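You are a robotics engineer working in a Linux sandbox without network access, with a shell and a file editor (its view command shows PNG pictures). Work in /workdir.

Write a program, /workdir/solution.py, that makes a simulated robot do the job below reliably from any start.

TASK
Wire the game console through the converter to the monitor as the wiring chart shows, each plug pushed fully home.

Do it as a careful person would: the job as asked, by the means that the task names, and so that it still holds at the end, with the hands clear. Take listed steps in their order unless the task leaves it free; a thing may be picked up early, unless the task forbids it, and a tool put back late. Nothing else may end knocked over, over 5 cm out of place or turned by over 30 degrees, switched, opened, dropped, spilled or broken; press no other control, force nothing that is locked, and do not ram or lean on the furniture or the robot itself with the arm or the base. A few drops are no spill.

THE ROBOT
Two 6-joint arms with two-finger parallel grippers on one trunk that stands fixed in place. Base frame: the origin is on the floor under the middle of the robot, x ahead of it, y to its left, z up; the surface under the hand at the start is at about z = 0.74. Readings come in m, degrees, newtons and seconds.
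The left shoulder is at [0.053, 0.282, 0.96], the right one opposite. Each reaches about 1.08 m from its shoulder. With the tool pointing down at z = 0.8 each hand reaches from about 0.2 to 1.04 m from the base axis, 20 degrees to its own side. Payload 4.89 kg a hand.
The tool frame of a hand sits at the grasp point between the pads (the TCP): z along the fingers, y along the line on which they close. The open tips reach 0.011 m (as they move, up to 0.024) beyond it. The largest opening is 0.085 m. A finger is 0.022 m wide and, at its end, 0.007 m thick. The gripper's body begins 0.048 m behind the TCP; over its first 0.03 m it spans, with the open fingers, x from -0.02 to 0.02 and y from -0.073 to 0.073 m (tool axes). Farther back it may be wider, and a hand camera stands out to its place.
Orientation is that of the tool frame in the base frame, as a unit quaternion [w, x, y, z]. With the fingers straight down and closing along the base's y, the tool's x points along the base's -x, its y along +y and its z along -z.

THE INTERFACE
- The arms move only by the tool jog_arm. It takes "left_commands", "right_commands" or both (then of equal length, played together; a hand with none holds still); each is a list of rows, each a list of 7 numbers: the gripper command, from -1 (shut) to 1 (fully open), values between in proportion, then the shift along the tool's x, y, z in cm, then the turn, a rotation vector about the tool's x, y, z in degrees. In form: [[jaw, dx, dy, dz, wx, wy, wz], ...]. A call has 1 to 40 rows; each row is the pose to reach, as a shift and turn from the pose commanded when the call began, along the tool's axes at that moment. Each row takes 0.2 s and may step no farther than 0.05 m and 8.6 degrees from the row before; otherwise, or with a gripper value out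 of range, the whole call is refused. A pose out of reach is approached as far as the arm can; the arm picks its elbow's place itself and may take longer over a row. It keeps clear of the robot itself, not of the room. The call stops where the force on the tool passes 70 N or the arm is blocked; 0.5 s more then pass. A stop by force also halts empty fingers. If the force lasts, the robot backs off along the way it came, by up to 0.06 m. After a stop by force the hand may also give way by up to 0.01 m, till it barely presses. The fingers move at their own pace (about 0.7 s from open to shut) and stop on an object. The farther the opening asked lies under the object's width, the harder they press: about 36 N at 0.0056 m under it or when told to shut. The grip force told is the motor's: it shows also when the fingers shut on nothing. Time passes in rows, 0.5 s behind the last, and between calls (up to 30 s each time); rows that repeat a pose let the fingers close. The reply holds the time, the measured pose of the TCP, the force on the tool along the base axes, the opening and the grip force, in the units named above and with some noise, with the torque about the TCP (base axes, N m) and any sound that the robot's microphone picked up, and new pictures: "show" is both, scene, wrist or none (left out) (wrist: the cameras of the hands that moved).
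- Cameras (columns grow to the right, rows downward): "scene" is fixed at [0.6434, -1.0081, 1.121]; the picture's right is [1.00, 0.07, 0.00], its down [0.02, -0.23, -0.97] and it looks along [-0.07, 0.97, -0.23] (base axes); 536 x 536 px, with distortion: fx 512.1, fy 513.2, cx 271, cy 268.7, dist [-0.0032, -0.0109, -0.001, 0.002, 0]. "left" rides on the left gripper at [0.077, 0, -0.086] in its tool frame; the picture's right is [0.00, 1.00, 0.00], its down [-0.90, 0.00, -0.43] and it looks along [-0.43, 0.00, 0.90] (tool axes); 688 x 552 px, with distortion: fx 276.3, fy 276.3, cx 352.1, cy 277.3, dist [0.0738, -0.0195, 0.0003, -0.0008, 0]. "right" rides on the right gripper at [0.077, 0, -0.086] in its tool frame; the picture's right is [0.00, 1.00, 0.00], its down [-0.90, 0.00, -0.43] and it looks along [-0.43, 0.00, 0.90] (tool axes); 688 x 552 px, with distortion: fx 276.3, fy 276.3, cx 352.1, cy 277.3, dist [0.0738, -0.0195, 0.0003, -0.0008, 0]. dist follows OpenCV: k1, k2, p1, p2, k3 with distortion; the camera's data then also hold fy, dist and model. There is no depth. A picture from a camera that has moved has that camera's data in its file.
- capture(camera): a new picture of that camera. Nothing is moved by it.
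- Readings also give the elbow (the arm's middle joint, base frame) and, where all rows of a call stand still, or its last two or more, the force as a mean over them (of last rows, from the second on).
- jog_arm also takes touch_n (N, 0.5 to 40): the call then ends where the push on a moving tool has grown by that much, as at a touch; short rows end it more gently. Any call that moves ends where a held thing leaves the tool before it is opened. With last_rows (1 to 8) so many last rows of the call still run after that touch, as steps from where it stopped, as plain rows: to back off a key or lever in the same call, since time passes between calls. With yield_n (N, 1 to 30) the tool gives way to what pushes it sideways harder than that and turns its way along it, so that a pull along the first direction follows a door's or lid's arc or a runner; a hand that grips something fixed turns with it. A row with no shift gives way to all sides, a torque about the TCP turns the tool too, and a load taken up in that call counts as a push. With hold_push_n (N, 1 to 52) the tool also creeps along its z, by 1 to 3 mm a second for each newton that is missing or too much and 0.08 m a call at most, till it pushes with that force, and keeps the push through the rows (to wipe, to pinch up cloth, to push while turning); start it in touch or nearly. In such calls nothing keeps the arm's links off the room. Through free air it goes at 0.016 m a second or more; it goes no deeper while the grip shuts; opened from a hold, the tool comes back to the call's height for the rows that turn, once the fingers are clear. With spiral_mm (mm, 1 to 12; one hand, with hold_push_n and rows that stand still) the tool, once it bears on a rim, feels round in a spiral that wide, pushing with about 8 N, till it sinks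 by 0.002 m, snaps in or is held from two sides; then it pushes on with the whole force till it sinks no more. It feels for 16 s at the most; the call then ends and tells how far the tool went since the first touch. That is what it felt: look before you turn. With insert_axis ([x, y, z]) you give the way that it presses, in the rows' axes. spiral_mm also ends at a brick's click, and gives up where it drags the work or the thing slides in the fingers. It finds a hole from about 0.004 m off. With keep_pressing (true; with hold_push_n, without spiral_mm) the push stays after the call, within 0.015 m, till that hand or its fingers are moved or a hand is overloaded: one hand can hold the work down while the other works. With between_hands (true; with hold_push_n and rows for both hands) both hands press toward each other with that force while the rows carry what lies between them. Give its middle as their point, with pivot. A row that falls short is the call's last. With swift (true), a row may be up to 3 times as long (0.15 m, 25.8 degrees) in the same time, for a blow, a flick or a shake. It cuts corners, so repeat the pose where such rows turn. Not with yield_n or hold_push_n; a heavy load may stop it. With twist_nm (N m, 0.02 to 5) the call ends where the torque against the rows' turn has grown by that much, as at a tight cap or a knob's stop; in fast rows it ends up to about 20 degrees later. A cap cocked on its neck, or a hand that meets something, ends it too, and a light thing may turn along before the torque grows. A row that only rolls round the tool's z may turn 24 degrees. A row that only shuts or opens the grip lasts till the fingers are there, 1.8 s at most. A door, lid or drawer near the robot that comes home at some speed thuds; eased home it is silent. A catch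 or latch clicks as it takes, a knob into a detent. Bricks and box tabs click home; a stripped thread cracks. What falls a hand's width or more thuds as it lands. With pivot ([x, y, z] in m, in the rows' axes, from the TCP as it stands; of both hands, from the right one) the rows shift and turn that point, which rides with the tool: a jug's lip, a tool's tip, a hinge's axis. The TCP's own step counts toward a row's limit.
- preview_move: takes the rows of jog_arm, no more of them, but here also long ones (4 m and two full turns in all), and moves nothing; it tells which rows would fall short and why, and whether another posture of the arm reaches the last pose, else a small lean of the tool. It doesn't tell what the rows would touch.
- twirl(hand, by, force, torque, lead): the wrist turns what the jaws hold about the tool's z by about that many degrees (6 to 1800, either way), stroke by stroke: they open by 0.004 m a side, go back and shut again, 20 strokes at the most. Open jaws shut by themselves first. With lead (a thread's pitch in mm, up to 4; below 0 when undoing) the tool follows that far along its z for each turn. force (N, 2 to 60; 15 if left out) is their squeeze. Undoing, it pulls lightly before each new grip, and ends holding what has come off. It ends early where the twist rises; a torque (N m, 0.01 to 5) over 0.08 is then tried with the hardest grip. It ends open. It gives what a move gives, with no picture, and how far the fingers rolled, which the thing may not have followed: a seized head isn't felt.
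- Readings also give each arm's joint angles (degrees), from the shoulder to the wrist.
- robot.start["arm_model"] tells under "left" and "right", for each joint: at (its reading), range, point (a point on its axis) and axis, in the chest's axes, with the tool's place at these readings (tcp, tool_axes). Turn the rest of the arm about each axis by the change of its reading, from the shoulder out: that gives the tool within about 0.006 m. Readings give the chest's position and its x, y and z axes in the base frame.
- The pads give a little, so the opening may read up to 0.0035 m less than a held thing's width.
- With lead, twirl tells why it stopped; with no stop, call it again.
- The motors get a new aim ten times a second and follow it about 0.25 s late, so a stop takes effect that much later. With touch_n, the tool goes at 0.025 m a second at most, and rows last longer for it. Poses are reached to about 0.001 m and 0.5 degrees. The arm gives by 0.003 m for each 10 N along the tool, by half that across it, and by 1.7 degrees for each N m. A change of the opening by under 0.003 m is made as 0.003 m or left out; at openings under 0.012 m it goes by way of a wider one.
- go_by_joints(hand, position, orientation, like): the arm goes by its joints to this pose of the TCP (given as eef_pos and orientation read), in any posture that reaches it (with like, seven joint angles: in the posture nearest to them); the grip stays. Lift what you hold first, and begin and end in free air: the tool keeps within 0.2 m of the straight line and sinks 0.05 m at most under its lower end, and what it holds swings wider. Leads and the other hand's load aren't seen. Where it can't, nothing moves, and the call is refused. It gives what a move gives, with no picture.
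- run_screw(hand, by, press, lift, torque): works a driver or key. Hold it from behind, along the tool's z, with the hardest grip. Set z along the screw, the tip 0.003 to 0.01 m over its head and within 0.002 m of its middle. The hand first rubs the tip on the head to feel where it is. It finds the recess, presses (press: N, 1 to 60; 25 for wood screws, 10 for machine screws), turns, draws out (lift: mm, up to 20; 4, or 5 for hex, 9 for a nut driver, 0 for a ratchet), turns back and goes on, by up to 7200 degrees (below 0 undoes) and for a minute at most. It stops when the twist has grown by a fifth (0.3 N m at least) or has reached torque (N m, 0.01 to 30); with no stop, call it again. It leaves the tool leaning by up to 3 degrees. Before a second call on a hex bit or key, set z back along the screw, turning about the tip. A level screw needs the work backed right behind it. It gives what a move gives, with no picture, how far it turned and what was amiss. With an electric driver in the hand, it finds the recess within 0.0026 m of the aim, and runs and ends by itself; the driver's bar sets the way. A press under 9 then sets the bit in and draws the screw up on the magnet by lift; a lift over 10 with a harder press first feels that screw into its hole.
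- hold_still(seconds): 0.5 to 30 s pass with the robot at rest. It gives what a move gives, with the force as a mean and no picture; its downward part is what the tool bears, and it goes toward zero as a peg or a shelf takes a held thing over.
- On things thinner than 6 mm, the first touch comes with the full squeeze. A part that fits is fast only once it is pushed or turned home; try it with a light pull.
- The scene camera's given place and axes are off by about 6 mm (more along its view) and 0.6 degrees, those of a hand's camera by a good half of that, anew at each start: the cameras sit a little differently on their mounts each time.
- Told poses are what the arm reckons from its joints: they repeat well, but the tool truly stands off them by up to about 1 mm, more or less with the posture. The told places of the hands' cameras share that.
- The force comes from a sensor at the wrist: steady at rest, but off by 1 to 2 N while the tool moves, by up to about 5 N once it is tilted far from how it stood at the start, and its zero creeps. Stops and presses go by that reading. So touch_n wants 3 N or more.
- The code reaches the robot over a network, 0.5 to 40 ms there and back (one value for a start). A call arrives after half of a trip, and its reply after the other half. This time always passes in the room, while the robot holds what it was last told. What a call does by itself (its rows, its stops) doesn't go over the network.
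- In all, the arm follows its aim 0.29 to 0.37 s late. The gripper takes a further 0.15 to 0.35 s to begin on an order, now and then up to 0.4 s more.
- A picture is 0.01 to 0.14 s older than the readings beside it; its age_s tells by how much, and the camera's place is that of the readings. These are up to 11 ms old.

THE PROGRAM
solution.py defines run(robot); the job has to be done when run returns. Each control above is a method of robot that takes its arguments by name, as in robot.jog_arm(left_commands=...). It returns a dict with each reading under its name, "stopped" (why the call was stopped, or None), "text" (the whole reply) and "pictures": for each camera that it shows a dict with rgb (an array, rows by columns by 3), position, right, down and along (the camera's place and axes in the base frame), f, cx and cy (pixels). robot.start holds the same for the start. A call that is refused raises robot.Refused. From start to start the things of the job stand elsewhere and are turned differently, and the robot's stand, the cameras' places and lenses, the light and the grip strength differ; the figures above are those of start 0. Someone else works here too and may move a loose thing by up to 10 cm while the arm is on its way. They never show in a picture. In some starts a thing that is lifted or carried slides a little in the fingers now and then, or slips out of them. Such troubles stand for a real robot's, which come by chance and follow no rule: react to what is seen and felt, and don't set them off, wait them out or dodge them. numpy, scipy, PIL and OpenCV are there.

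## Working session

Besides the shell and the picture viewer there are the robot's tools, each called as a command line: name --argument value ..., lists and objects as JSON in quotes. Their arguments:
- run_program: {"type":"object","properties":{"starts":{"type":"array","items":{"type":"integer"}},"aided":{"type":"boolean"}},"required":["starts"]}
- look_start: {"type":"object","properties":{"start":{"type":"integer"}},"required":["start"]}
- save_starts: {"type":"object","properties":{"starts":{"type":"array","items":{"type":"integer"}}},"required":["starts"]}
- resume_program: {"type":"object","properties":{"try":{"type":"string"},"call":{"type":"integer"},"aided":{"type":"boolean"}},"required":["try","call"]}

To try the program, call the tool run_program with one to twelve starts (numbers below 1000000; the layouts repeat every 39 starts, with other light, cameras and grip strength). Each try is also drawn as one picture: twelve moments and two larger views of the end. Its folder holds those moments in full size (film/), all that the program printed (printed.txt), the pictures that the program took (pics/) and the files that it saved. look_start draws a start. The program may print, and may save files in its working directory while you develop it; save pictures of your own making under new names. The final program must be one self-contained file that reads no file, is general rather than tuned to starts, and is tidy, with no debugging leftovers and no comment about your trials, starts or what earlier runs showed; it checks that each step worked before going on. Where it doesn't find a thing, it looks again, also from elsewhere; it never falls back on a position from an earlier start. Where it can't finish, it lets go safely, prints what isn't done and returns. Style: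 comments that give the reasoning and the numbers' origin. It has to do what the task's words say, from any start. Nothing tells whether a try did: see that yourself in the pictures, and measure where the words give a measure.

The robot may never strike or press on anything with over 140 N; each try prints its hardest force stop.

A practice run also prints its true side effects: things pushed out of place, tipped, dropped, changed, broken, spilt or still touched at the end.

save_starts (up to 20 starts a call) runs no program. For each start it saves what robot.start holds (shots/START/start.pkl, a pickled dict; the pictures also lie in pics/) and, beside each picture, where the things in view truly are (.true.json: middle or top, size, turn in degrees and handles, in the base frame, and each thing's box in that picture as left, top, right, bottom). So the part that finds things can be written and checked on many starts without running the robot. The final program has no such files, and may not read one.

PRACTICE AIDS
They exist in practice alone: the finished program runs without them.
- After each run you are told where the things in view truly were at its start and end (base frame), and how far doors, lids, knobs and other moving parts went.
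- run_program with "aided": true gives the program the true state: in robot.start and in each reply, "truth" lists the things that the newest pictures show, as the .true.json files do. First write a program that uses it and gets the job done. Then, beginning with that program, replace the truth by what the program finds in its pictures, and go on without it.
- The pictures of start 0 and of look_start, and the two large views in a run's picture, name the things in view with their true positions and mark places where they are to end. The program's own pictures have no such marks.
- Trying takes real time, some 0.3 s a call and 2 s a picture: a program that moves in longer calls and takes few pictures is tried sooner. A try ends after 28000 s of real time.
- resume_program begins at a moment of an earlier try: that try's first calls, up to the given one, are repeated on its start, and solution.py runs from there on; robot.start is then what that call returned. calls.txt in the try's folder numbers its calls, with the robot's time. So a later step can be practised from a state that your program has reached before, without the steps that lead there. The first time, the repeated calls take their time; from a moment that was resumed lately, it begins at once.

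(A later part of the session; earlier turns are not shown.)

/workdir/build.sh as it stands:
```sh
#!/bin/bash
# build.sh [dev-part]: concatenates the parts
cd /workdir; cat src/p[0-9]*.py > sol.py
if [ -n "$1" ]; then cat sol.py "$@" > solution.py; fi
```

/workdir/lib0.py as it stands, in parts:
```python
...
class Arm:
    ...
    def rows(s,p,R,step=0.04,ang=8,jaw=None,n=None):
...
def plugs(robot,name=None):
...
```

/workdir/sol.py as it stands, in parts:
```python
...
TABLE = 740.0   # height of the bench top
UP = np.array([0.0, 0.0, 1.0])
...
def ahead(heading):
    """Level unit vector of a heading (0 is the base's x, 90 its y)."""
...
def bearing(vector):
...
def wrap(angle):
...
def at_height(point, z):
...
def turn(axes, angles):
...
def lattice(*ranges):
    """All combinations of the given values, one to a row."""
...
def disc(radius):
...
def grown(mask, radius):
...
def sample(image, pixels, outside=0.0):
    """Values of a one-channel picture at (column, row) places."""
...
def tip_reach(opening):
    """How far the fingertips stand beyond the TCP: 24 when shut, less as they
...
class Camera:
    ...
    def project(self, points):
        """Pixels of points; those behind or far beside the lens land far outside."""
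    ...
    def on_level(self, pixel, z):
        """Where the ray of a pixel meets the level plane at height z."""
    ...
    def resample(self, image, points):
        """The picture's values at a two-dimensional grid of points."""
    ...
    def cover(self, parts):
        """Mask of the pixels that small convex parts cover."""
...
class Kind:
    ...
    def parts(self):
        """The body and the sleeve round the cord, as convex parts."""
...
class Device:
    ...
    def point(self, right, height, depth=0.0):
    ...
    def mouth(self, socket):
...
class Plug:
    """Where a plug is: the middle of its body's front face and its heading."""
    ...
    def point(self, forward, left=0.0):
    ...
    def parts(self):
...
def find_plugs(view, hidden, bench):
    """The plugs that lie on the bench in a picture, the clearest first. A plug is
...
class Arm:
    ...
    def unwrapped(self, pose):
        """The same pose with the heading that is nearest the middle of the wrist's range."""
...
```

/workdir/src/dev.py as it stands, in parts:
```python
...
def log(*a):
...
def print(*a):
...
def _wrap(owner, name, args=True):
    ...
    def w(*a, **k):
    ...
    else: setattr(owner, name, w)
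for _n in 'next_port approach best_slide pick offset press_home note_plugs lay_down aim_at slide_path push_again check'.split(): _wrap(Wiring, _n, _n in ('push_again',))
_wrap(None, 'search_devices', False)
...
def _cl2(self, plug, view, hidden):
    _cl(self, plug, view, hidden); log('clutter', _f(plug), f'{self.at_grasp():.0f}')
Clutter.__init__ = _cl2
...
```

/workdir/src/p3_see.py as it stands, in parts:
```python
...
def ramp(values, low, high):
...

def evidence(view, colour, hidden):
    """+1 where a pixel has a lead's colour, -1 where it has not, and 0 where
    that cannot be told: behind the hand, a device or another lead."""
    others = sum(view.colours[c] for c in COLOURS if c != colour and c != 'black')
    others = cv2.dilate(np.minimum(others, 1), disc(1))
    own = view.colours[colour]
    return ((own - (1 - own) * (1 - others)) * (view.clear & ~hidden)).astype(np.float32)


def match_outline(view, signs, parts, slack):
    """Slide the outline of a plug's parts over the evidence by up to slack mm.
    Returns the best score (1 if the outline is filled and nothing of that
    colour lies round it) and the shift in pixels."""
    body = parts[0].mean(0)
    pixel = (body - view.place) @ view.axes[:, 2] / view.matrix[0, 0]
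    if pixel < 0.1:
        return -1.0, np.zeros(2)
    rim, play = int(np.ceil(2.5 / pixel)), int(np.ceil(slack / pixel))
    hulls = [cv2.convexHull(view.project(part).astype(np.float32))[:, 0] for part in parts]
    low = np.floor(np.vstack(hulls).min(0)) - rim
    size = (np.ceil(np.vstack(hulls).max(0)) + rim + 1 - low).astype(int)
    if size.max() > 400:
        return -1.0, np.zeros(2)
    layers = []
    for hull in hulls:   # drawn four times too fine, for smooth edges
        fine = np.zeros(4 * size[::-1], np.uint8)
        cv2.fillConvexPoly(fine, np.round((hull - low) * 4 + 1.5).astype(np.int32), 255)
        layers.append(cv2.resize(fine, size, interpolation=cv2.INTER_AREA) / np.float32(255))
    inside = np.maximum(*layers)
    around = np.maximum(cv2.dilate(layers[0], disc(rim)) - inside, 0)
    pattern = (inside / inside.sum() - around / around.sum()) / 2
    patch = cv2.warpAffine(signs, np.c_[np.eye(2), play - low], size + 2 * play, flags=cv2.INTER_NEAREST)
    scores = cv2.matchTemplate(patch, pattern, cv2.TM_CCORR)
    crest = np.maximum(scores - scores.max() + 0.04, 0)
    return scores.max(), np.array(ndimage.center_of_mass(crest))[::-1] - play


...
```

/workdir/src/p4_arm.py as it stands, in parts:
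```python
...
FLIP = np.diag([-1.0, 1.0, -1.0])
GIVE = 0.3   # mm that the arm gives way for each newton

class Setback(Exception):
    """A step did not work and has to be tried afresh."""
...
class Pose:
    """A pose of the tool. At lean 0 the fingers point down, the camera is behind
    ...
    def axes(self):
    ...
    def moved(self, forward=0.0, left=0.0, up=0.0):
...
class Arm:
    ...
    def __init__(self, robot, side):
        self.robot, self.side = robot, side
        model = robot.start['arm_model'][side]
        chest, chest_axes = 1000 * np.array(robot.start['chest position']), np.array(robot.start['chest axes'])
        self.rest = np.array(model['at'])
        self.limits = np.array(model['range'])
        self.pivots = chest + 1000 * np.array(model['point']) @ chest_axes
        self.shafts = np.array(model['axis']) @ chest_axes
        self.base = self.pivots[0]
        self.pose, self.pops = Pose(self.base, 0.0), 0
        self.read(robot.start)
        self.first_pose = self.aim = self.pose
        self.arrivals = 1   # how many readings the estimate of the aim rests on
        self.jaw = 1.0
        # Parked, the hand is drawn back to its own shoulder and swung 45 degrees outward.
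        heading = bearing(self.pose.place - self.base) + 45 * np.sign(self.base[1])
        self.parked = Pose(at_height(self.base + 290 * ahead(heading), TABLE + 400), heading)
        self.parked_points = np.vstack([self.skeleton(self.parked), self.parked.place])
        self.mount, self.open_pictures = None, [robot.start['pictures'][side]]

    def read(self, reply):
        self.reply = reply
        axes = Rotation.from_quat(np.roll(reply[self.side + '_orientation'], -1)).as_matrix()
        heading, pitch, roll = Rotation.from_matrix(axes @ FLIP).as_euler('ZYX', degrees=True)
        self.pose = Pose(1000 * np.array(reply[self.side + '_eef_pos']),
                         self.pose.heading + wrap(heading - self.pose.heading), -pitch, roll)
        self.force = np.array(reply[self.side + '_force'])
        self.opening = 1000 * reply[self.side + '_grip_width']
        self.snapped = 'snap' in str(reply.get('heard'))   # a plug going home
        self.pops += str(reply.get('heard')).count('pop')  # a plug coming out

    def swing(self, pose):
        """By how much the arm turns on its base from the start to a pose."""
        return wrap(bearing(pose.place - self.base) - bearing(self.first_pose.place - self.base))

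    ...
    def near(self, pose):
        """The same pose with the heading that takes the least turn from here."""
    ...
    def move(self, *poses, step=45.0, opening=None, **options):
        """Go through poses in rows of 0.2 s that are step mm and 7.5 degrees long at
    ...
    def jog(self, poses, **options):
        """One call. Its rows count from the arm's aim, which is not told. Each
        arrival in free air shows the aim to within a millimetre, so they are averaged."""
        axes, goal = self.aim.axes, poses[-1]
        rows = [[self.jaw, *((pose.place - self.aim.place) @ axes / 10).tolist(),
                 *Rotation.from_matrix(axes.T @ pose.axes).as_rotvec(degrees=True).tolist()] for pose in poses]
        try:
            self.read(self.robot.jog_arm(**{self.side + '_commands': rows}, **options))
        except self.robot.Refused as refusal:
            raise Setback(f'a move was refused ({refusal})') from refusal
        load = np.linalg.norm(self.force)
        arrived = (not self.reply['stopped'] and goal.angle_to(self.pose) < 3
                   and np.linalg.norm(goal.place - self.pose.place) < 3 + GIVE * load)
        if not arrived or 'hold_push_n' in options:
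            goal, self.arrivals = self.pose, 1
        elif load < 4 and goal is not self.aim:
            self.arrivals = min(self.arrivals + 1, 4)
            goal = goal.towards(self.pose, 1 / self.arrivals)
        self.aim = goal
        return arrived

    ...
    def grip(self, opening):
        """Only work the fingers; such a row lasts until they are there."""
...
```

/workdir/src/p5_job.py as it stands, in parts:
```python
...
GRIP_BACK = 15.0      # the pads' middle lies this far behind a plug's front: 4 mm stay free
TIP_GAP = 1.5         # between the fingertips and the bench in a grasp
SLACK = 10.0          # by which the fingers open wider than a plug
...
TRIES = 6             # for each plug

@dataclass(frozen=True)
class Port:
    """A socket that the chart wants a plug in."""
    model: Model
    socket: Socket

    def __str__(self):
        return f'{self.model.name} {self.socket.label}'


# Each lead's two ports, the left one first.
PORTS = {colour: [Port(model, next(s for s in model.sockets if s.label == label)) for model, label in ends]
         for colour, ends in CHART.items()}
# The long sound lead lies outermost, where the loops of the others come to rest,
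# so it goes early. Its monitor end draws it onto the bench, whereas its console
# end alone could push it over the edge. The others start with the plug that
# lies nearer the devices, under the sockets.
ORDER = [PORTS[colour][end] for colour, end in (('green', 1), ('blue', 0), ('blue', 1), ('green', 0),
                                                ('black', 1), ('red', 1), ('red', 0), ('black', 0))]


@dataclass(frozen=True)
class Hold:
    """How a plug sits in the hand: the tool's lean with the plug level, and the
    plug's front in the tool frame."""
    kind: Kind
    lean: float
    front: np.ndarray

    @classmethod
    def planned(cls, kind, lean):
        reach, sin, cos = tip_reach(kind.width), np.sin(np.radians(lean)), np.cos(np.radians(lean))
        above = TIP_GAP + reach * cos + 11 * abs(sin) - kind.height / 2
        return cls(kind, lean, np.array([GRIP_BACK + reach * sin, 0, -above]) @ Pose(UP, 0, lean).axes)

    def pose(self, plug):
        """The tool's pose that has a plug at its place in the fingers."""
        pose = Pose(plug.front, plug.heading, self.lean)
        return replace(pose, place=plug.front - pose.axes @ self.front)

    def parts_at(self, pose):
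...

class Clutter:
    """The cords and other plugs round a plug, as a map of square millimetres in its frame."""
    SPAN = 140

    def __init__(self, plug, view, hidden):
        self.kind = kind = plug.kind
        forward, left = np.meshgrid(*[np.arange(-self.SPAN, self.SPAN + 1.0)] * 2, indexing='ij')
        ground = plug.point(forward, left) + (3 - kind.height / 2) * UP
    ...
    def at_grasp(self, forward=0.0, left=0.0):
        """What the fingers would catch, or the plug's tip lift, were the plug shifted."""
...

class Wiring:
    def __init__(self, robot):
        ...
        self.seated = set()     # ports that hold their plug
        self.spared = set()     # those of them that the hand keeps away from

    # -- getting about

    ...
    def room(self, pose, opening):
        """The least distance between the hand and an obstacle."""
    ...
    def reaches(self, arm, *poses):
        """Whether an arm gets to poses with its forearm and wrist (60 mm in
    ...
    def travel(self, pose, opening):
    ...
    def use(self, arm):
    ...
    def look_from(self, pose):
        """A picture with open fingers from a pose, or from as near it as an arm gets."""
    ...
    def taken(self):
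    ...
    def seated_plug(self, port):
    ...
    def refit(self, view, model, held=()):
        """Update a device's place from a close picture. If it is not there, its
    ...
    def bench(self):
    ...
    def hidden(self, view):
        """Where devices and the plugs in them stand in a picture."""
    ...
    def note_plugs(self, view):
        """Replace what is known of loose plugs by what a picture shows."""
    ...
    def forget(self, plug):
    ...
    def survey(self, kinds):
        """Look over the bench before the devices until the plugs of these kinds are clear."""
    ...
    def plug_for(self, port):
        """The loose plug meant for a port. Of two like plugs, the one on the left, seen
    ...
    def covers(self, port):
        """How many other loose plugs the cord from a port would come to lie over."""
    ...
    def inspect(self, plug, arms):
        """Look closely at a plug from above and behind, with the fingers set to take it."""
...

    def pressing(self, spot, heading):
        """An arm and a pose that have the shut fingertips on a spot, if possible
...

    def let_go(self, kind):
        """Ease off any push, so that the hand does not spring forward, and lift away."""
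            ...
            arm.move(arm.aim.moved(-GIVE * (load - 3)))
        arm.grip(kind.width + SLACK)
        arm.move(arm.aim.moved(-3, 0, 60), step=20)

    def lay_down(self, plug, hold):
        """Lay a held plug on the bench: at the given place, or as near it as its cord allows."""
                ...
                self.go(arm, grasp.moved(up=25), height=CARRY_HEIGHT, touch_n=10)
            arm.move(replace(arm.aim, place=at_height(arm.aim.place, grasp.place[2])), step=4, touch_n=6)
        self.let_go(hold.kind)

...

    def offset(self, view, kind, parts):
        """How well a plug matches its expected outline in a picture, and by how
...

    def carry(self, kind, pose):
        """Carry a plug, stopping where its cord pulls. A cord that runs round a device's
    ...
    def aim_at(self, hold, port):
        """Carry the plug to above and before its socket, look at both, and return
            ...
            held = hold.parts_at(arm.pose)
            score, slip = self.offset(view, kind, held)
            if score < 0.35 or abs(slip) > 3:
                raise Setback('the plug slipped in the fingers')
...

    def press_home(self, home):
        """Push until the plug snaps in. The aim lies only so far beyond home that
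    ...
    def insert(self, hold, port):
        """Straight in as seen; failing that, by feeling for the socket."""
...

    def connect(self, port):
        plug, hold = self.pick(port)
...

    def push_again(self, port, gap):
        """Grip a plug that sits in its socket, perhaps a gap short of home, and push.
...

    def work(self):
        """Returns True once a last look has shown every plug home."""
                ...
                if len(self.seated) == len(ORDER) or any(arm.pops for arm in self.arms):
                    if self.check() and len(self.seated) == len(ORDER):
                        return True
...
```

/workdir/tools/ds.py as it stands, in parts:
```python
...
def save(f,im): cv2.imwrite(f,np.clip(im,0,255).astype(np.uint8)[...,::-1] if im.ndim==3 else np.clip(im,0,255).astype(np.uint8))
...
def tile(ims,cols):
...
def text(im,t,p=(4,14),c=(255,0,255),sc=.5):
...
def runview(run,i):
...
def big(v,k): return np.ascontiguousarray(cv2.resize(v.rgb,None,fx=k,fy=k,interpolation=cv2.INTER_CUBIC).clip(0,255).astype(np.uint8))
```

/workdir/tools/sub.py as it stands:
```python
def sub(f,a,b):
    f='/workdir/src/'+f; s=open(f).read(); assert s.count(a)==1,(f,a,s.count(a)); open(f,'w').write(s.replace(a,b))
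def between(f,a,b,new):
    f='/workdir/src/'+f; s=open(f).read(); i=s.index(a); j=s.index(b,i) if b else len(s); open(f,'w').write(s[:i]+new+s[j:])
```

```bash
cd /workdir && cp -r src src_014 && cat > /tmp/e1.py <<'E'
import sys; sys.path.insert(0,'/workdir/tools')
from sub import *
sub('p4_arm.py',"GIVE = 0.3   # mm that the arm gives way for each newton","GIVE = 0.3   # mm that the arm gives way for each newton; up to twice that at full stretch")
sub('p4_arm.py',"< 3 + GIVE * load)","< 3 + 2 * GIVE * load)")
sub('p4_arm.py',"self.pose, self.pops = Pose(self.base, 0.0), 0","self.pose, self.snaps, self.pops = Pose(self.base, 0.0), 0, 0")
between('p4_arm.py',"        self.snapped =","\n    def swing","""        self.snaps += str(reply.get('heard')).count('snap')   # a plug going home
        self.pops += str(reply.get('heard')).count('pop')     # a plug coming out
""")
between('p5_job.py',"TIP_GAP = 1.5","SLACK","TIP_GAP = 3.8         # between the fingertips and the bench: they pass over a cord, 4 thick\n")
between('p5_job.py',"# The long sound lead","@dataclass(frozen=True)\nclass Hold",'''# The stages of the work. The long sound lead lies outermost, where the loops of
# the short leads come to rest, so it goes before them. Its monitor end draws it
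# onto the bench, whereas its console end alone could push it over the edge.
STAGES = [[PORTS['green'][1]],
          [PORTS['blue'][1], PORTS['blue'][0], PORTS['green'][0]],
          [PORTS['black'][1], PORTS['red'][1], PORTS['red'][0], PORTS['black'][0]]]
ORDER = [port for stage in STAGES for port in stage]


def fingertips_at(spot, heading, lean, opening, gap):
    """The pose that has the middle of the fingertips over a spot and their lowest
    edge a gap above the bench."""
    pose = Pose(UP, heading, lean)
    tips = at_height(spot, TABLE + gap + 11 * abs(np.sin(np.radians(lean))))
    return replace(pose, place=tips - tip_reach(opening) * pose.axes[:, 2])


''')
between('p5_job.py',"        reach, sin, cos = tip_reach(kind.width)","\n    def pose(self, plug)",'''        """Leaning pads meet a plug with a corner only, so they have to go lower."""
        plug = Plug(kind, (TABLE + kind.height / 2) * UP, 0.0)
        pose = fingertips_at(plug.point(-GRIP_BACK), 0.0, lean, kind.width, max(TIP_GAP - 0.1 * lean, 1.5))
        return cls(kind, lean, (plug.front - pose.place) @ pose.axes)
''')
between('p5_job.py',"class Clutter:","class Wiring:",'''@dataclass(frozen=True)
class Pinch:
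    """A spot where the fingers can take hold of a lead just to move it."""
    place: np.ndarray
    heading: float
    width: float
    gap: float       # under the fingertips; thin parts want them right on the bench
    penalty: float   # the body follows the fingers best


class Clutter:
    """Maps of the bench round a plug, with a pixel for each square millimetre:
    one of its own lead, and one of the other cords and plugs."""
    SPAN = 150
    UNSEEN = 0.04   # cords cover about this share of the bench

    def __init__(self, plug, view, hidden):
        self.plug, kind = plug, plug.kind
        left, forward = np.meshgrid(*[np.arange(-self.SPAN, self.SPAN + 1.0)] * 2, indexing='ij')
        ground = plug.point(forward, left) + (3 - kind.height / 2) * UP
        tip = plug.point(*lattice([0, kind.tip], [-kind.mouth[0] / 2, kind.mouth[0] / 2]).T)
        body = grown(view.cover([*plug.parts(), tip]), 4)
        behind = abs(left) < 6 + 0.5 * (-forward - kind.length)
        self.own = view.resample(view.colours[kind.colour] * ~hidden, ground)
        self.others = self.UNSEEN * (1 - view.resample(view.clear.astype(np.float32), ground))
        for colour, share in view.colours.items():
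            own = colour == kind.colour
            itself = body & (own or colour == 'black')   # its shadow and tip can look black
            share = cv2.morphologyEx(share * ~(hidden | itself), cv2.MORPH_OPEN, disc(1))
            self.others += (view.resample(share, ground) > 0.5) & ~(behind & own)

    def cells(self, points):
        return ((points - self.plug.front) @ turn('z', self.plug.heading))[..., :2] + self.SPAN

    def within(self, middle, heading, length, width):
        """The square millimetres of other leads in a rectangle."""
        grid = lattice(np.arange(-length / 2, length / 2), np.arange(-width / 2, width / 2), [0])
        return sample(self.others, self.cells(middle + grid @ turn('z', heading).T), self.UNSEEN).sum()

    def under_fingers(self, middle, heading, width, margin=0):
        """Each finger is 22 by 7 mm; a millimetre or two are added all round."""
        return self.within(middle, heading, 26 + 2 * margin, width + SLACK + 16 + 2 * margin)

    def round_plug(self, plug, margin=0):
        """What the fingers would catch on a plug, or what lies under or over it."""
        kind = plug.kind
        return (self.under_fingers(plug.point(-GRIP_BACK), plug.heading, kind.width, margin)
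                + self.within(plug.point((kind.tip - kind.length - 8) / 2), plug.heading,
                              kind.tip + kind.length + 8 + 2 * margin, kind.width + 2 * margin))

    def pinches(self):
        """The plug's body, sleeve and tip, and spots along its cord as far as that can be followed."""
        plug, kind = self.plug, self.plug.kind
        place, heading = plug.point(-kind.length - 12), plug.heading
        spots = [Pinch(plug.point(-GRIP_BACK), heading, kind.width, TIP_GAP, 0),
                 Pinch(place, heading, 6.5, 0, 20),
                 Pinch(plug.point(12), heading, kind.mouth[0], 0, 30)]
        for step in range(1, 8):
            headings = heading + np.arange(-30, 31, 3)
            lines = place - np.linspace(4, 14, 6)[:, None, None] * np.array([ahead(h) for h in headings])
            shares = sample(self.own, self.cells(lines)).mean(0)
            if shares.max() < 0.5:
                break
            heading = np.average(headings, weights=np.maximum(shares - 0.8 * shares.max(), 0))
            place = place - 10 * ahead(heading)
            if step >= 2:
                spots.append(Pinch(place, heading, 4, 0, 30 + 8 * step))
        return spots


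''')
between('p5_job.py',"    def pressing(self","    def let_go(self",'''    def free_place(self, clutter, port, arm, pose, swing):
        """Where a pinch at a pose, which turns the plug by a swing, had best take it:
        the shift and the plug at its new place, or None."""
        plug, kind = clutter.plug, clutter.plug.kind
        front = pose.place + (plug.front - pose.place) @ turn('z', swing).T
        options = []
        for distance, angle in lattice([20, 35, 50, 70, 95], range(0, 360, 20)):
            shift = distance * ahead(plug.heading + angle)
            goal = replace(plug, front=front + shift, heading=plug.heading + swing)
            options.append((clutter.round_plug(goal, 6) + 0.6 * distance, shift, goal))
        for _, shift, goal in sorted(options, key=lambda option: option[0]):
            ends = goal.point(np.array([kind.tip + 5, -kind.length - 12]))
            around = at_height(goal.middle, TABLE) + 35 * np.array([ahead(a) for a in range(0, 360, 45)])
            way = [replace(pose, place=pose.place + share * shift) for share in (1.0, 0.3, 0.6)]
            if (self.bench().distance(around).max() < 1
                    and all(device.distance(ends).min() > 5 for device in self.devices.values())
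                    and all(self.room(p, kind.width + SLACK) > 0 for p in way)
                    and self.reaches(arm, way[0]) and self.plan(goal, port, 8)):
                return shift, goal
        return None

    def plan_fetch(self, clutter, port):
        """The arm, the pinch and its pose, the shift and the goal that bring a plug out
        from among other leads or from beside a device, or None. Fingers that lean,
        or stand askew to the lead, get closer to a device."""
        options = []
        for pinch, lean, skew in itertools.product(clutter.pinches(), (0, 15, -15, 30, -30), (0, 30, -30)):
            if skew and pinch.width > 8:
                continue   # wide parts want the pads square
            width = pinch.width + 0.35 * abs(skew)
            cost = (clutter.under_fingers(pinch.place, pinch.heading + skew, width) * (1 if pinch.gap else 3)
                    + pinch.penalty + abs(lean) + abs(skew))
            options += [(cost, pinch, width, lean, skew, about) for about in (0, 180)]
        for arm_cost, arm, (_, pinch, width, lean, skew, about) in sorted(
                ((option[0] + 15 * i, arm, option) for i, arm in enumerate(self.arms) for option in options),
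                key=lambda entry: entry[0]):
            heading = pinch.heading + skew + about
            pose = fingertips_at(pinch.place + 0.2 * lean * ahead(heading), heading, lean, pinch.width,
                                 max(pinch.gap - 0.1 * abs(lean), 0))
            if self.room(pose, width + SLACK) > 1 and self.reaches(arm, pose, pose.moved(up=60)):
                found = self.free_place(clutter, port, arm, pose, skew)
                if found:
                    return arm, pose, width, *found
        return None

    def take(self, pose, width):
        """Bring the fingers down round something of this width, and shut them."""
        arm = self.arm
        self.travel(pose.moved(up=16), width + SLACK)
        pose = arm.near(pose)
        arm.move(pose, step=4, touch_n=7)
        if np.linalg.norm(arm.pose.place - pose.place) > 3:
            arm.move(arm.aim.moved(up=60))
            raise Setback('the fingers did not get down round the lead')
        arm.grip(0)

    def fetch(self, arm, pose, width, shift):
        """Pinch a lead, lift it over the cords that lie about, and put it down a shift away."""
        self.use(arm)
        self.take(pose, width)
        low = arm.aim
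        if arm.opening > 1.5:
            arm.move(low.moved(up=10), replace(low, place=low.place + shift + 10 * UP), step=10, touch_n=7)
            arm.move(replace(arm.aim, place=at_height(arm.aim.place, low.place[2])), step=4, touch_n=6)
        self.let_go(max(width, arm.opening))

    def approach(self, port):
        """Find the plug for a port and, if cords or a device are in the way of the fingers,
        fetch it to a free place. Returns it, the hold and whether cords are still near."""
        self.survey([port.socket.kind])
        fetches = 0
        for _ in range(9):
            known = self.plug_for(port)
            if known is None:
                raise Setback('its plug is not in sight')
            plan = self.plan(known, port)
            view = self.inspect(known, plan[:1] if plan else self.arms)
            self.forget(known)
            plug = next((p for p in self.note_plugs(view) if p.kind is known.kind and abs(wrap(p.heading - known.heading)) < 25
                         and np.linalg.norm(p.middle - known.middle) < 20), None)
            if plug is None:
                continue
            plan, clutter = self.plan(plug, port), Clutter(plug, view, self.hidden(view))
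            crowded = clutter.round_plug(plug) > 12
            fetch = self.plan_fetch(clutter, port) if not plan or crowded and fetches < 3 else None
            if fetch:
                self.fetch(*fetch[:4])
                self.forget(plug)
                self.loose.insert(0, fetch[4])
                fetches += 1
            elif not plan:
                raise Setback('the hand cannot get at its plug')
            elif plan[0] is self.arm:
                return plug, plan[1], crowded
        raise Setback('its plug does not come to lie free')

    def holds(self, kind):
        """The pads give by up to a millimetre; a cord caught with the plug adds more than two."""
        return -2.5 < self.arm.opening - kind.width < 1.5

    def pick(self, port):
        """Grip the plug for a port where it lies. Returns that plug and the hold."""
        plug, hold, crowded = self.approach(port)
        arm, kind = self.arm, plug.kind
        self.take(hold.pose(plug), kind.width)
        gripped = arm.pose
        if arm.opening > kind.width / 2 and not crowded:
            # Its stiff cord can hold a plug tilted. It turns in the pads from 8 N on, and lies flat at 22 N.
            arm.move(arm.aim.moved(up=-18), step=2, touch_n=25)
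        if not self.holds(kind):
            self.let_go(kind.width)
            self.duds.append(plug.middle)
            raise Setback('the fingers did not close on the plug')
        # The pads centre the plug; along its length it stays where it lay, and the bench sets its height.
        front = (plug.front - at_height(gripped.place, arm.pose.place[2])) @ arm.pose.axes
        return plug, replace(hold, front=front * [1, 0, 1])

''')
sub('p5_job.py',"    def let_go(self, kind):","    def let_go(self, width):")
sub('p5_job.py',"        arm.grip(kind.width + SLACK)\n        arm.move(arm.aim.moved(-3, 0, 60), step=20)","        arm.grip(width + SLACK)\n        arm.move(arm.aim.moved(-3, 0, 60), step=20)")
sub('p5_job.py',"step=4, touch_n=6)\n        self.let_go(hold.kind)","step=4, touch_n=6)\n        self.let_go(hold.kind.width)")
E
python /tmp/e1.py && ./build.sh && grep -n "commanded p" runs/019_start14/log.txt | head -2; grep -h "touch_n" runs/019_start14/calls.txt | head -3; cat tools/t23.py
```

```text
12:[7 t543]   jog r 8 {'touch_n': 4.0} P[629.0, 17.1, 772.2] h77.9 l-0.1 F [0.1, -0.9, 2.4] w 11.7 the force on the tool changed by as much as was asked; the commanded p  
32:[17 t557]   jog r 8 {'touch_n': 4.0} P[628.7, 16.8, 770.3] h77.9 l0.3 F [0.3, -1.1, 1.4] w 11.7 the force on the tool changed by as much as was asked; the commanded p  
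# seated checks: along / sideways shift
from ds import *
class R: start=load('shots/0/start.pkl')
W=Wiring(R); rows={}; ims=[]
for f in sorted(glob.glob(sys.argv[1]+'/views.pkl')):
    run=f.split('/')[1]
    for i,d in enumerate(load(f)):
        if d['by']!='look_from' or abs(d['pose'][0][2]-870)>2: continue
        v=runview(run,i); W.devices=v.devices; W.seated={p for p in ORDER if str(p) in d['seated']}
        m=min(v.devices,key=lambda m:np.linalg.norm(v.devices[m].point(0,130,-55)-v.tcp))
        if not W.refit(v,m): continue
        for p in ORDER:
            if p in W.seated and p.model is m:
                plug=W.seated_plug(p); k=plug.kind
                sc,sh=match_outline(v,evidence(v,k.colour,np.zeros(v.shape,bool)),plug.parts(),14)
                e=(v.on_level(v.project(plug.middle)+sh,plug.front[2])-plug.middle)@turn('z',plug.heading)
                rows.setdefault(str(p),[]).append(f'{run[9:]}:{i} {sc:.2f} {e[0]:+.1f} {e[1]:+.1f}')
                if str(p)=='monitor INPUT B':
                    x,y=v.project(plug.middle).astype(int); ims+=[cv2.resize(a[y-35:y+35,x-35:x+35],None,fx=3,fy=3) for a in (v.rgb,v.colours['black']*255)]
for k,r in rows.items(): print(k,' | '.join(r))
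save('view/a.png',tile(ims[:16],8))
```

```bash
cd /workdir && cat > /tmp/e2.py <<'E'
import sys; sys.path.insert(0,'/workdir/tools')
from sub import *
between('p5_job.py',"    def offset(self","    def carry(self",'''    def offset(self, view, signs, parts):
        """How well a level plug matches its expected outline in a picture, and by
        how much it seems to lie further ahead and further left."""
        score, shift = match_outline(view, signs, parts, 14)
        middle = parts[0].mean(0)
        seen = view.on_level(view.project(middle) + shift, middle[2])
        return score, *((seen - middle) @ turn('z', bearing(middle - parts[1].mean(0))))[:2]

''')
sub('p5_job.py',"""            score, slip = self.offset(view, kind, held)
            if score < 0.35 or abs(slip) > 3:""","""            score, slip, _ = self.offset(view, evidence(view, kind.colour), held)
            if score < 0.35 or abs(slip) > 2.5:""")
sub('p3_see.py',"def evidence(view, colour, hidden):","def evidence(view, colour, hidden=np.False_):")
sub('p3_see.py',"def match_outline(",'''def dark_evidence(view, part):
    """The same for a black plug before a dark device: +1 where a pixel is about
    as dark as the place where the plug should be."""
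    grey = cv2.GaussianBlur(view.rgb.mean(2), (0, 0), 0.6) + 12
    own = np.median(grey[view.cover([part])])
    return ((2 * ramp(grey / own, 1.45, 1.15) - 1) * view.clear).astype(np.float32)


def match_outline(''')
between('p5_job.py',"    def press_home(self","    def connect(self",'''    def enter(self, home, kind):
        """Put the tip into the socket, which forgives 1.5 mm. If it meets the front
        instead, try again that much to each side. Returns the pose that has it home."""
        arm = self.arm
        if not arm.move(home.moved(-kind.tip - 11, 0, 8), home.moved(-kind.tip - 6), step=20):
            raise Setback('something is in the way before the socket')
        for left, up in 1.8 * np.array([(0, 0), (0, 1), (0, -1), (1, 0), (-1, 0), (0, 2), (0, -2)]):
            mouth = home.moved(-kind.tip, left, up)
            arm.move(mouth.moved(-4), mouth.moved(4.5), step=1.5)   # a front gives 14 N at this depth
            if -arm.force @ ahead(home.heading) < 9:
                return home.moved(0, left, up)
            arm.move(mouth.moved(-4), step=4)
        arm.move(home.moved(-kind.tip - 20), step=8)
        raise Setback('the plug did not find the socket')

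    def push(self, home):
        """Push with some 25 N: the aim lies 8 mm beyond home for the arm's give, and
        leans by the degree that the wrist yields. Returns whether the plug snapped in."""
        snaps = self.arm.snaps
        self.arm.move(replace(home, lean=home.lean + 1).moved(8), step=1.5, touch_n=25)
        return self.arm.snaps > snaps

    def jab(self, drop):
        """A plug that rubs in its socket shoves the monitor along, which slides
        at 15 N. A quick push lets the monitor's mass hold against it."""
        arm, snaps = self.arm, self.arm.snaps
        self.ease_off()
        arm.move(arm.aim.moved(-1, 0, -drop))
        arm.move(arm.aim.moved(14))
        return arm.snaps > snaps

    def insert(self, hold, port):
        arm, kind, snaps = self.arm, hold.kind, self.arm.snaps
        home = self.enter(self.aim_at(hold, port), kind)
        if arm.snaps > snaps or self.push(home) or self.jab(0) or self.jab(3):
            return
        self.ease_off()
        arm.move(arm.aim.moved(-kind.tip - 20), step=4)
        raise Setback('the plug did not go home')

''')
between('p5_job.py',"    def let_go(self","    def lay_down",'''    def ease_off(self):
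        """Take back a push, so that the hand does not spring forward."""
        load = -self.arm.force @ ahead(self.arm.pose.heading)
        if load > 6:
            self.arm.move(self.arm.aim.moved(-GIVE * (load - 3)))

    def let_go(self, width):
        self.ease_off()
        self.arm.grip(width + SLACK)
        self.arm.move(self.arm.aim.moved(-3, 0, 60), step=20)

''')
sub('p5_job.py',"        self.let_go(hold.kind)\n        self.forget(plug)","        self.let_go(hold.kind.width)\n        self.forget(plug)")
between('p5_job.py',"    def push_again(self","    def work(self",'''    def grip_seated(self, port, gap):
        """Grip a plug that sits in its socket a gap short of home. Returns the hold."""
        plug, kind = self.seated_plug(port), port.socket.kind
        plan = self.plan(plug, port, margin=-1)
        if not plan:
            raise Setback('the hand cannot get at the plug')
        arm, hold = plan
        self.use(arm)
        pose = hold.pose(plug).moved(-gap - 2)
        self.travel(pose.moved(up=40), kind.width + SLACK)
        if arm.move(arm.near(pose), step=8, touch_n=6):
            arm.grip(0)
        return replace(hold, front=hold.front + 2 * ahead(plug.heading) @ pose.axes)

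    def see_to(self, port, gap):
        """Push a doubtful plug once more. If that did not help the time before, take it
        out, to be put in afresh."""
        self.doubts[port] += 1
        plug, kind = self.seated_plug(port), port.socket.kind
        hold = self.grip_seated(port, gap)
        if self.holds(kind) and self.doubts[port] == 2:
            self.arm.move(self.arm.aim.moved(-kind.tip - 20), step=4)
            self.seated.remove(port)
            self.lay_down(replace(plug, front=at_height(plug.point(-90), TABLE + kind.height / 2)), hold)
            return
        if self.holds(kind):
            self.push(self.arm.near(hold.pose(plug)))
        self.let_go(kind.width)

    def check(self):
        """Look at the plugs in each device and see to those that are not home. A plug pops
        as it comes loose; if the pictures do not account for the pops, all are pushed.
        Returns whether all was well."""
        gaps, doubtful, gone = {}, [], []
        for model in (model for model, sockets in self.taken().items() if sockets):
            device = self.devices[model]
            view = self.look_from(Pose(device.point(0, 130, -55), device.heading, 10))
            if view is None or not self.refit(view, model):
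                raise Setback(f'the {model.name} is no longer there')
            for port in (port for port in ORDER if port in self.seated and port.model is model):
                kind, parts = port.socket.kind, self.seated_plug(port).parts()
                signs = dark_evidence(view, parts[0]) if kind.colour == 'black' else evidence(view, kind.colour)
                score, forward, left = self.offset(view, signs, parts)
                if score < 0.3 or forward < -kind.tip - 2:
                    gone.append(port)
                    continue
                gaps[port] = max(-forward, 0)
                # The picture tells a plug's place to about a millimetre.
                if (score < 0.5 or forward < -1.5 or abs(left) > 2) and self.doubts[port] < 3:
                    doubtful.append(port)
        self.seated.difference_update(gone)
        if sum(arm.pops for arm in self.arms) > len(gone + doubtful):
            doubtful = list(gaps)
        for arm in self.arms:
            arm.pops = 0
        for port in doubtful:
            self.see_to(port, gaps[port])
        return not doubtful and not gone

    # -- the whole

    def next_port(self, tries):
        """Of the earliest stage, the port whose cord buries the fewest other plugs.
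        One that has failed three times waits until the end."""
        def rank(port):
            stage = next(number for number, ports in enumerate(STAGES) if port in ports)
            return tries[port] >= 3, stage, self.covers(port) + 0.03 * ORDER.index(port) + 0.1 * tries[port]

        return min((port for port in ORDER if port not in self.seated and tries[port] < TRIES), default=None, key=rank)

''')
sub('p5_job.py',"""        self.spared = set()     # those of them that the hand keeps away from
""","""        self.spared = set()     # those of them that the hand keeps away from
        self.doubts = dict.fromkeys(ORDER, 0)   # how often each has been seen to again
""")
sub('p5_job.py',"                    if self.check() and len(self.seated) == len(ORDER):","                    if self.check() and len(self.seated) == len(ORDER):")
sub('dev.py',"'next_port approach best_slide pick offset press_home note_plugs lay_down aim_at slide_path push_again check'.split(): _wrap(Wiring, _n, _n in ('push_again',))","'next_port approach plan_fetch pick offset enter push jab note_plugs lay_down aim_at slide_path see_to check'.split(): _wrap(Wiring, _n, _n in ('see_to',))")
sub('dev.py',"f'{self.at_grasp():.0f}'","f'{self.round_plug(plug):.0f}'")
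E
python /tmp/e2.py && ./build.sh && cat > tools/t23.py <<'E'
# seated checks: along / sideways shift
from ds import *
class R: start=load('shots/0/start.pkl')
W=Wiring(R); rows={}; ims=[]
for f in sorted(glob.glob(sys.argv[1]+'/views.pkl')):
    run=f.split('/')[1]
    for i,d in enumerate(load(f)):
        if d['by']!='look_from' or abs(d['pose'][0][2]-870)>2: continue
        v=runview(run,i); W.devices=v.devices; W.seated={p for p in ORDER if str(p) in d['seated']}
        m=min(v.devices,key=lambda m:np.linalg.norm(v.devices[m].point(0,130,-55)-v.tcp))
        if not W.refit(v,m): continue
        for p in ORDER:
            if p in W.seated and p.model is m:
                plug=W.seated_plug(p); k=plug.kind; parts=plug.parts()
                sg=dark_evidence(v,parts[0]) if k.colour=='black' else evidence(v,k.colour)
                sc,a,b=W.offset(v,sg,parts)
                rows.setdefault(str(p),[]).append(f'{run[9:]}:{i} {sc:.2f} {a:+.1f} {b:+.1f}')
                if k.colour=='black':
                    x,y=v.project(plug.middle).astype(int); ims+=[cv2.resize(a[y-35:y+35,x-35:x+35],None,fx=2,fy=2) for a in (v.rgb,sg*127+127)]
for k,r in rows.items():
    if len(sys.argv)<3 or sys.argv[2] in k: print(k,' | '.join(r))
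save('view/a.png',tile(ims[:40],10))
E
python tools/t23.py 'runs/014*' | grep -E "INPUT B|SCREEN"
```

```text
converter SCREEN OUT 0:18 0.88 +0.4 -0.2 | 0:36 0.88 +0.4 -0.1 | 24:27 0.83 +0.2 -0.6 | 29:31 0.82 +0.2 -0.7 | 3:28 0.82 +0.6 -0.4 | 7:31 0.52 -1.5 +7.5
monitor INPUT B 0:19 0.85 +0.6 -0.4 | 0:37 0.85 +0.5 -0.3 | 24:28 0.79 +0.7 +0.3 | 29:32 0.85 +0.7 -0.4 | 3:29 0.82 +0.8 -0.1 | 7:32 0.85 +0.6 -0.2
```

View /workdir/view/a.png

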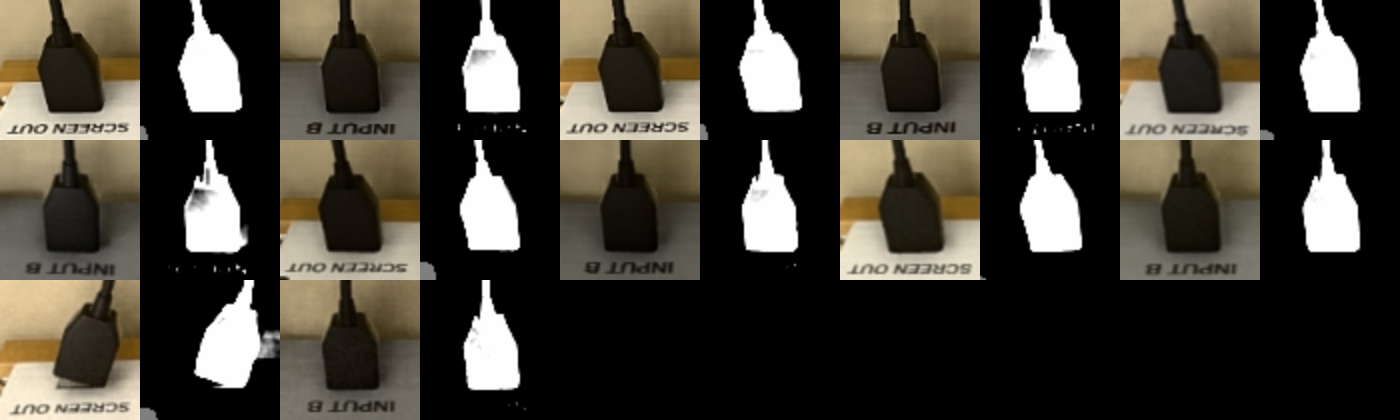

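```bash
cd /workdir && cat > /tmp/e3.py <<'E'
import sys; sys.path.insert(0,'/workdir/tools')
from sub import *
between('p5_job.py',"    def grip_seated(self","    def check(self",'''    def see_to(self, port, gap):
        """Grip a doubtful plug, which may stand a gap short of home, and push it. If
        that did not help the time before, take it out, to be put in afresh."""
        plug, kind = self.seated_plug(port), port.socket.kind
        plan = self.plan(plug, port, margin=-1)
        self.doubts[port] += 1
        if not plan:
            raise Setback('the hand cannot get at a doubtful plug')
        arm, hold = plan
        self.use(arm)
        home = arm.unwrapped(hold.pose(plug).moved(-2))   # 2 mm further back: the pads must not meet the front
        self.travel(home.moved(-gap, 0, 40), kind.width + 2 * SLACK)
        arm.move(arm.near(home).moved(-gap), step=8, touch_n=6)
        arm.grip(0)
        if not self.holds(kind):
            if arm.opening < kind.width:
                self.seated.remove(port)
        elif self.doubts[port] == 2:
            self.seated.remove(port)
            arm.move(arm.aim.moved(-kind.tip - 20), step=4)
            return self.lay_down(replace(plug, front=at_height(plug.point(-90), TABLE + kind.height / 2)), hold)
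        else:
            self.push(arm.near(home))
        return self.let_go(kind.width)

''')
sub('p5_job.py',"(score < 0.5 or forward < -1.5 or abs(left) > 2)","(score < 0.6 or not -1.5 < forward < 3 or abs(left) > 2)")
E
python /tmp/e3.py && ./build.sh && python tools/t23.py 'runs/014*' | grep -vE "INPUT B|SCREEN" && cat > tools/t20.py <<'E'
from ds import *
import time
class R: start=None
ims=[]
for run in sys.argv[1:]:
    s=int(run.split('start')[1]); R.start=load(f'shots/{s%39}/start.pkl'); W=Wiring(R)
    for i,d in enumerate(load(f'runs/{run}/views.pkl')):
        if d['by']!='inspect': continue
        v=runview(run,i); W.devices=v.devices; W.seated={p for p in ORDER if str(p) in d['seated']}; W.spared=W.seated
        h=W.hidden(v); P=find_plugs(v,h,W.bench())
        P=[p for p in P if abs(p.kind.width+SLACK-d['w'])<3 and abs(wrap(p.heading-d['pose'][1]))<15 and np.linalg.norm((p.middle-v.tcp)[:2])<70]
        if not P: continue
        p=P[0]; c=Clutter(p,v,h); g=c.round_plug(p)
        port=next(q for q in ORDER if q.socket.kind is p.kind and q not in W.seated)
        plan=W.plan(p,port); t=time.time()
        if g<=12 and plan: continue
        f=W.plan_fetch(c,port)
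        im=big(v,1)
        for q in c.pinches(): cv2.circle(im,v.project(at_height(q.place,743)).astype(int),2,(255,255,255),-1)
        if f:
            for part in f[4].parts(): cv2.polylines(im,[cv2.convexHull(v.project(part).astype(np.int32))],True,(255,255,0),1)
            for sg in (1,-1): cv2.polylines(im,[cv2.convexHull(v.project(f[1].place+lattice([-11,11],sg*(f[2]/2+np.array([5,12.5])),[24])@f[1].axes.T).astype(np.int32))],True,(0,255,255),1)
        x,y=v.project(p.middle).astype(int); x=np.clip(x,140,540); y=np.clip(y,140,410)
        ims.append(text(cv2.resize(im[y-140:y+140,x-140:x+140],(200,200)),f'{s}:{i} c{g:.0f} {"" if plan else "NO"} {time.time()-t:.1f} {"l%d"%f[1].lean if f else "--"}'))
save('view/a.png',tile(ims[:32],8))
print(len(ims))
E
python tools/t20.py 014_start{0,3,14,20,24,29,30,7}
```

```text
converter VIDEO IN 0:18 0.02 +1.6 -1.1 | 24:27 0.93 +0.5 +0.1 | 29:31 0.94 +0.4 +0.3 | 3:28 0.94 +0.3 +0.0 | 7:31 0.86 +0.4 +0.1
converter 5 V IN 0:18 0.89 -0.4 -0.5 | 0:36 0.88 -0.2 -0.4 | 24:27 0.87 -0.5 -0.6 | 29:31 0.89 -0.3 -0.8 | 3:28 0.87 -0.5 +0.2 | 7:31 0.79 -0.6 +1.5
monitor SOUND IN 0:19 0.88 +0.4 -0.1 | 0:37 0.88 +0.3 -0.1 | 24:28 0.86 +0.6 -0.6 | 29:32 0.87 -0.0 -0.6 | 3:29 0.87 +0.2 +0.3 | 7:32 0.89 +0.4 -0.1
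monitor 5 V OUT 0:19 0.93 +0.6 +0.1 | 0:37 0.93 +0.5 +0.1 | 24:28 0.91 +0.4 +0.1 | 29:32 0.91 +0.4 +0.1 | 3:29 0.92 +0.6 -0.0 | 7:32 0.00 -6.2 -1.7
console VIDEO OUT 0:35 0.58 -16.5 +15.6 | 24:26 0.94 +1.0 -0.5 | 29:30 0.94 +0.8 -0.4 | 3:27 0.94 +0.6 -0.2 | 7:30 0.94 +0.8 -0.2
console SOUND OUT 0:35 0.88 -0.1 -0.0 | 24:26 0.90 -0.1 -0.0 | 29:30 0.83 -0.8 +0.1 | 3:27 0.89 -0.1 -0.0
81
```

View /workdir/view/a.png

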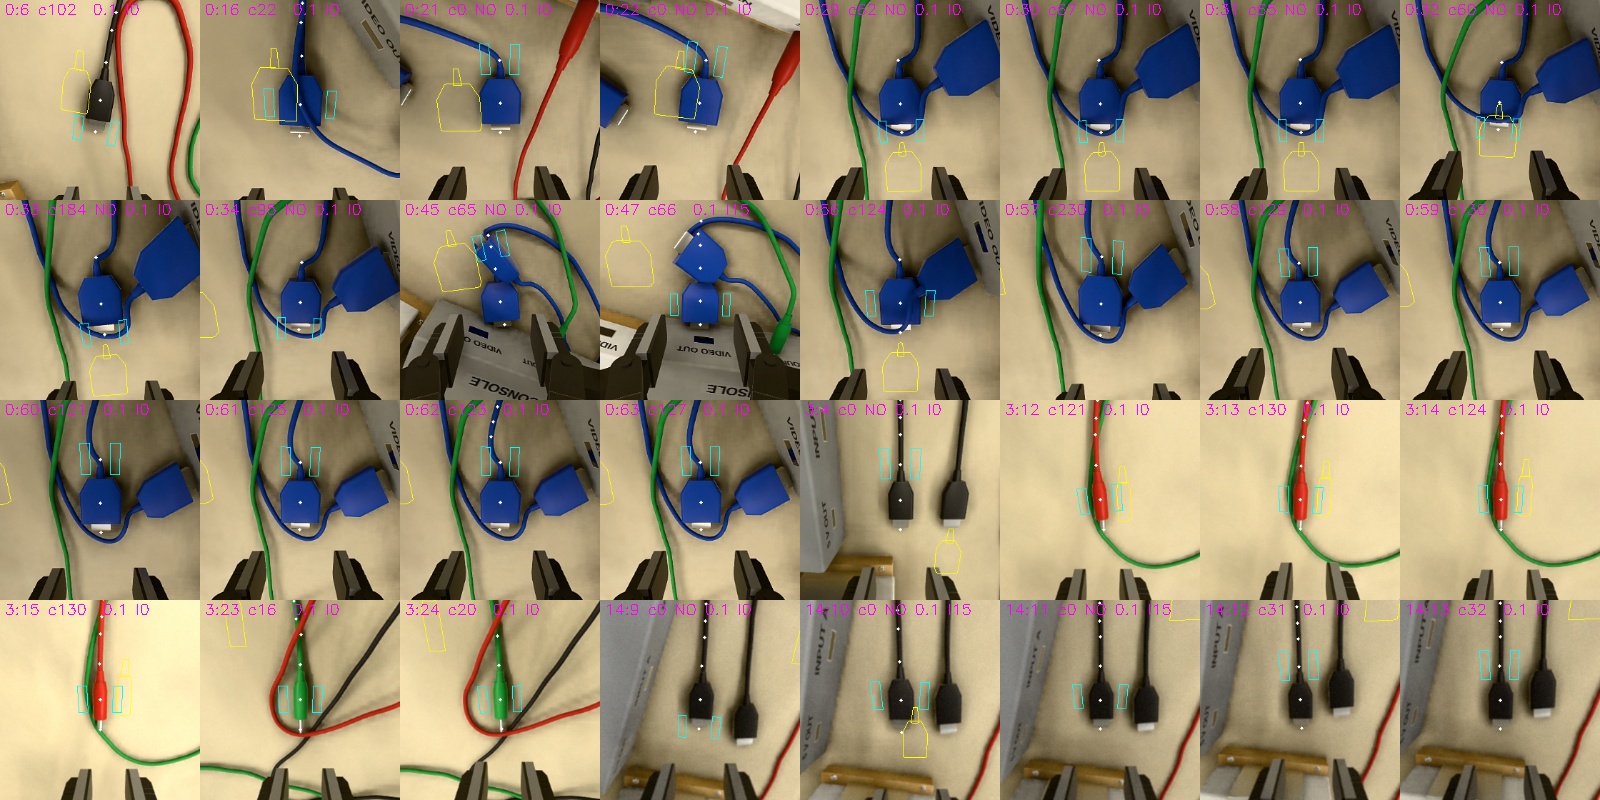

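```bash
cd /workdir && ./build.sh src/dev.py && cat > sm <<'E'
#!/usr/bin/env python3
# sm RUN...: one-line story of a run
import sys,re
for run in sys.argv[1:]:
    out=[]
    for l in open(f'/workdir/runs/{run}/log.txt'):
        m=re.match(r'\[(\d+) t\d+\] +(.*)',l)
        if not m:
            if 'Error' in l: out.append(l.strip())
            continue
        n,t=m.groups()
        if t.startswith('next_port'): w=t.split('-> ')[1].split(); out.append(f'|{n} {w[0][:4]}.'+''.join(w[1:])[:5])
        elif t.startswith('VIEW') and 'inspect' in t: out.append('v'+t.split()[1])
        elif t.startswith('clutter'):
            if int(t.split()[-1])>12: out.append('c'+t.split()[-1])
        elif t.startswith('plan_fetch'): out.append('nofetch' if t.endswith('None') else 'FETCH')
        elif t.startswith('push') and t.endswith('False'): out.append('nosnap')
        elif t.startswith('jab'): out.append('jab'+t.split('-> ')[1][0])
        elif t.startswith('PRINT'): out.append(f'[{n} '+t[6:].split(': ',1)[-1].replace('the ','')+']')
        elif t.startswith('see_to'): out.append(f'{n}SEE'+t[7:].split('->')[0])
        elif t.startswith('check'): out.append('check'+t.split('-> ')[1][0])
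        elif t.startswith('jog'):
            for k in ("pop",'thud','leant','blocked','passed','SHORT'):
                if k in t: out.append(f'{k}@{n}!')
    print(run[9:]+':',' '.join(out))
E
chmod +x sm
```

```text
(no output)
```

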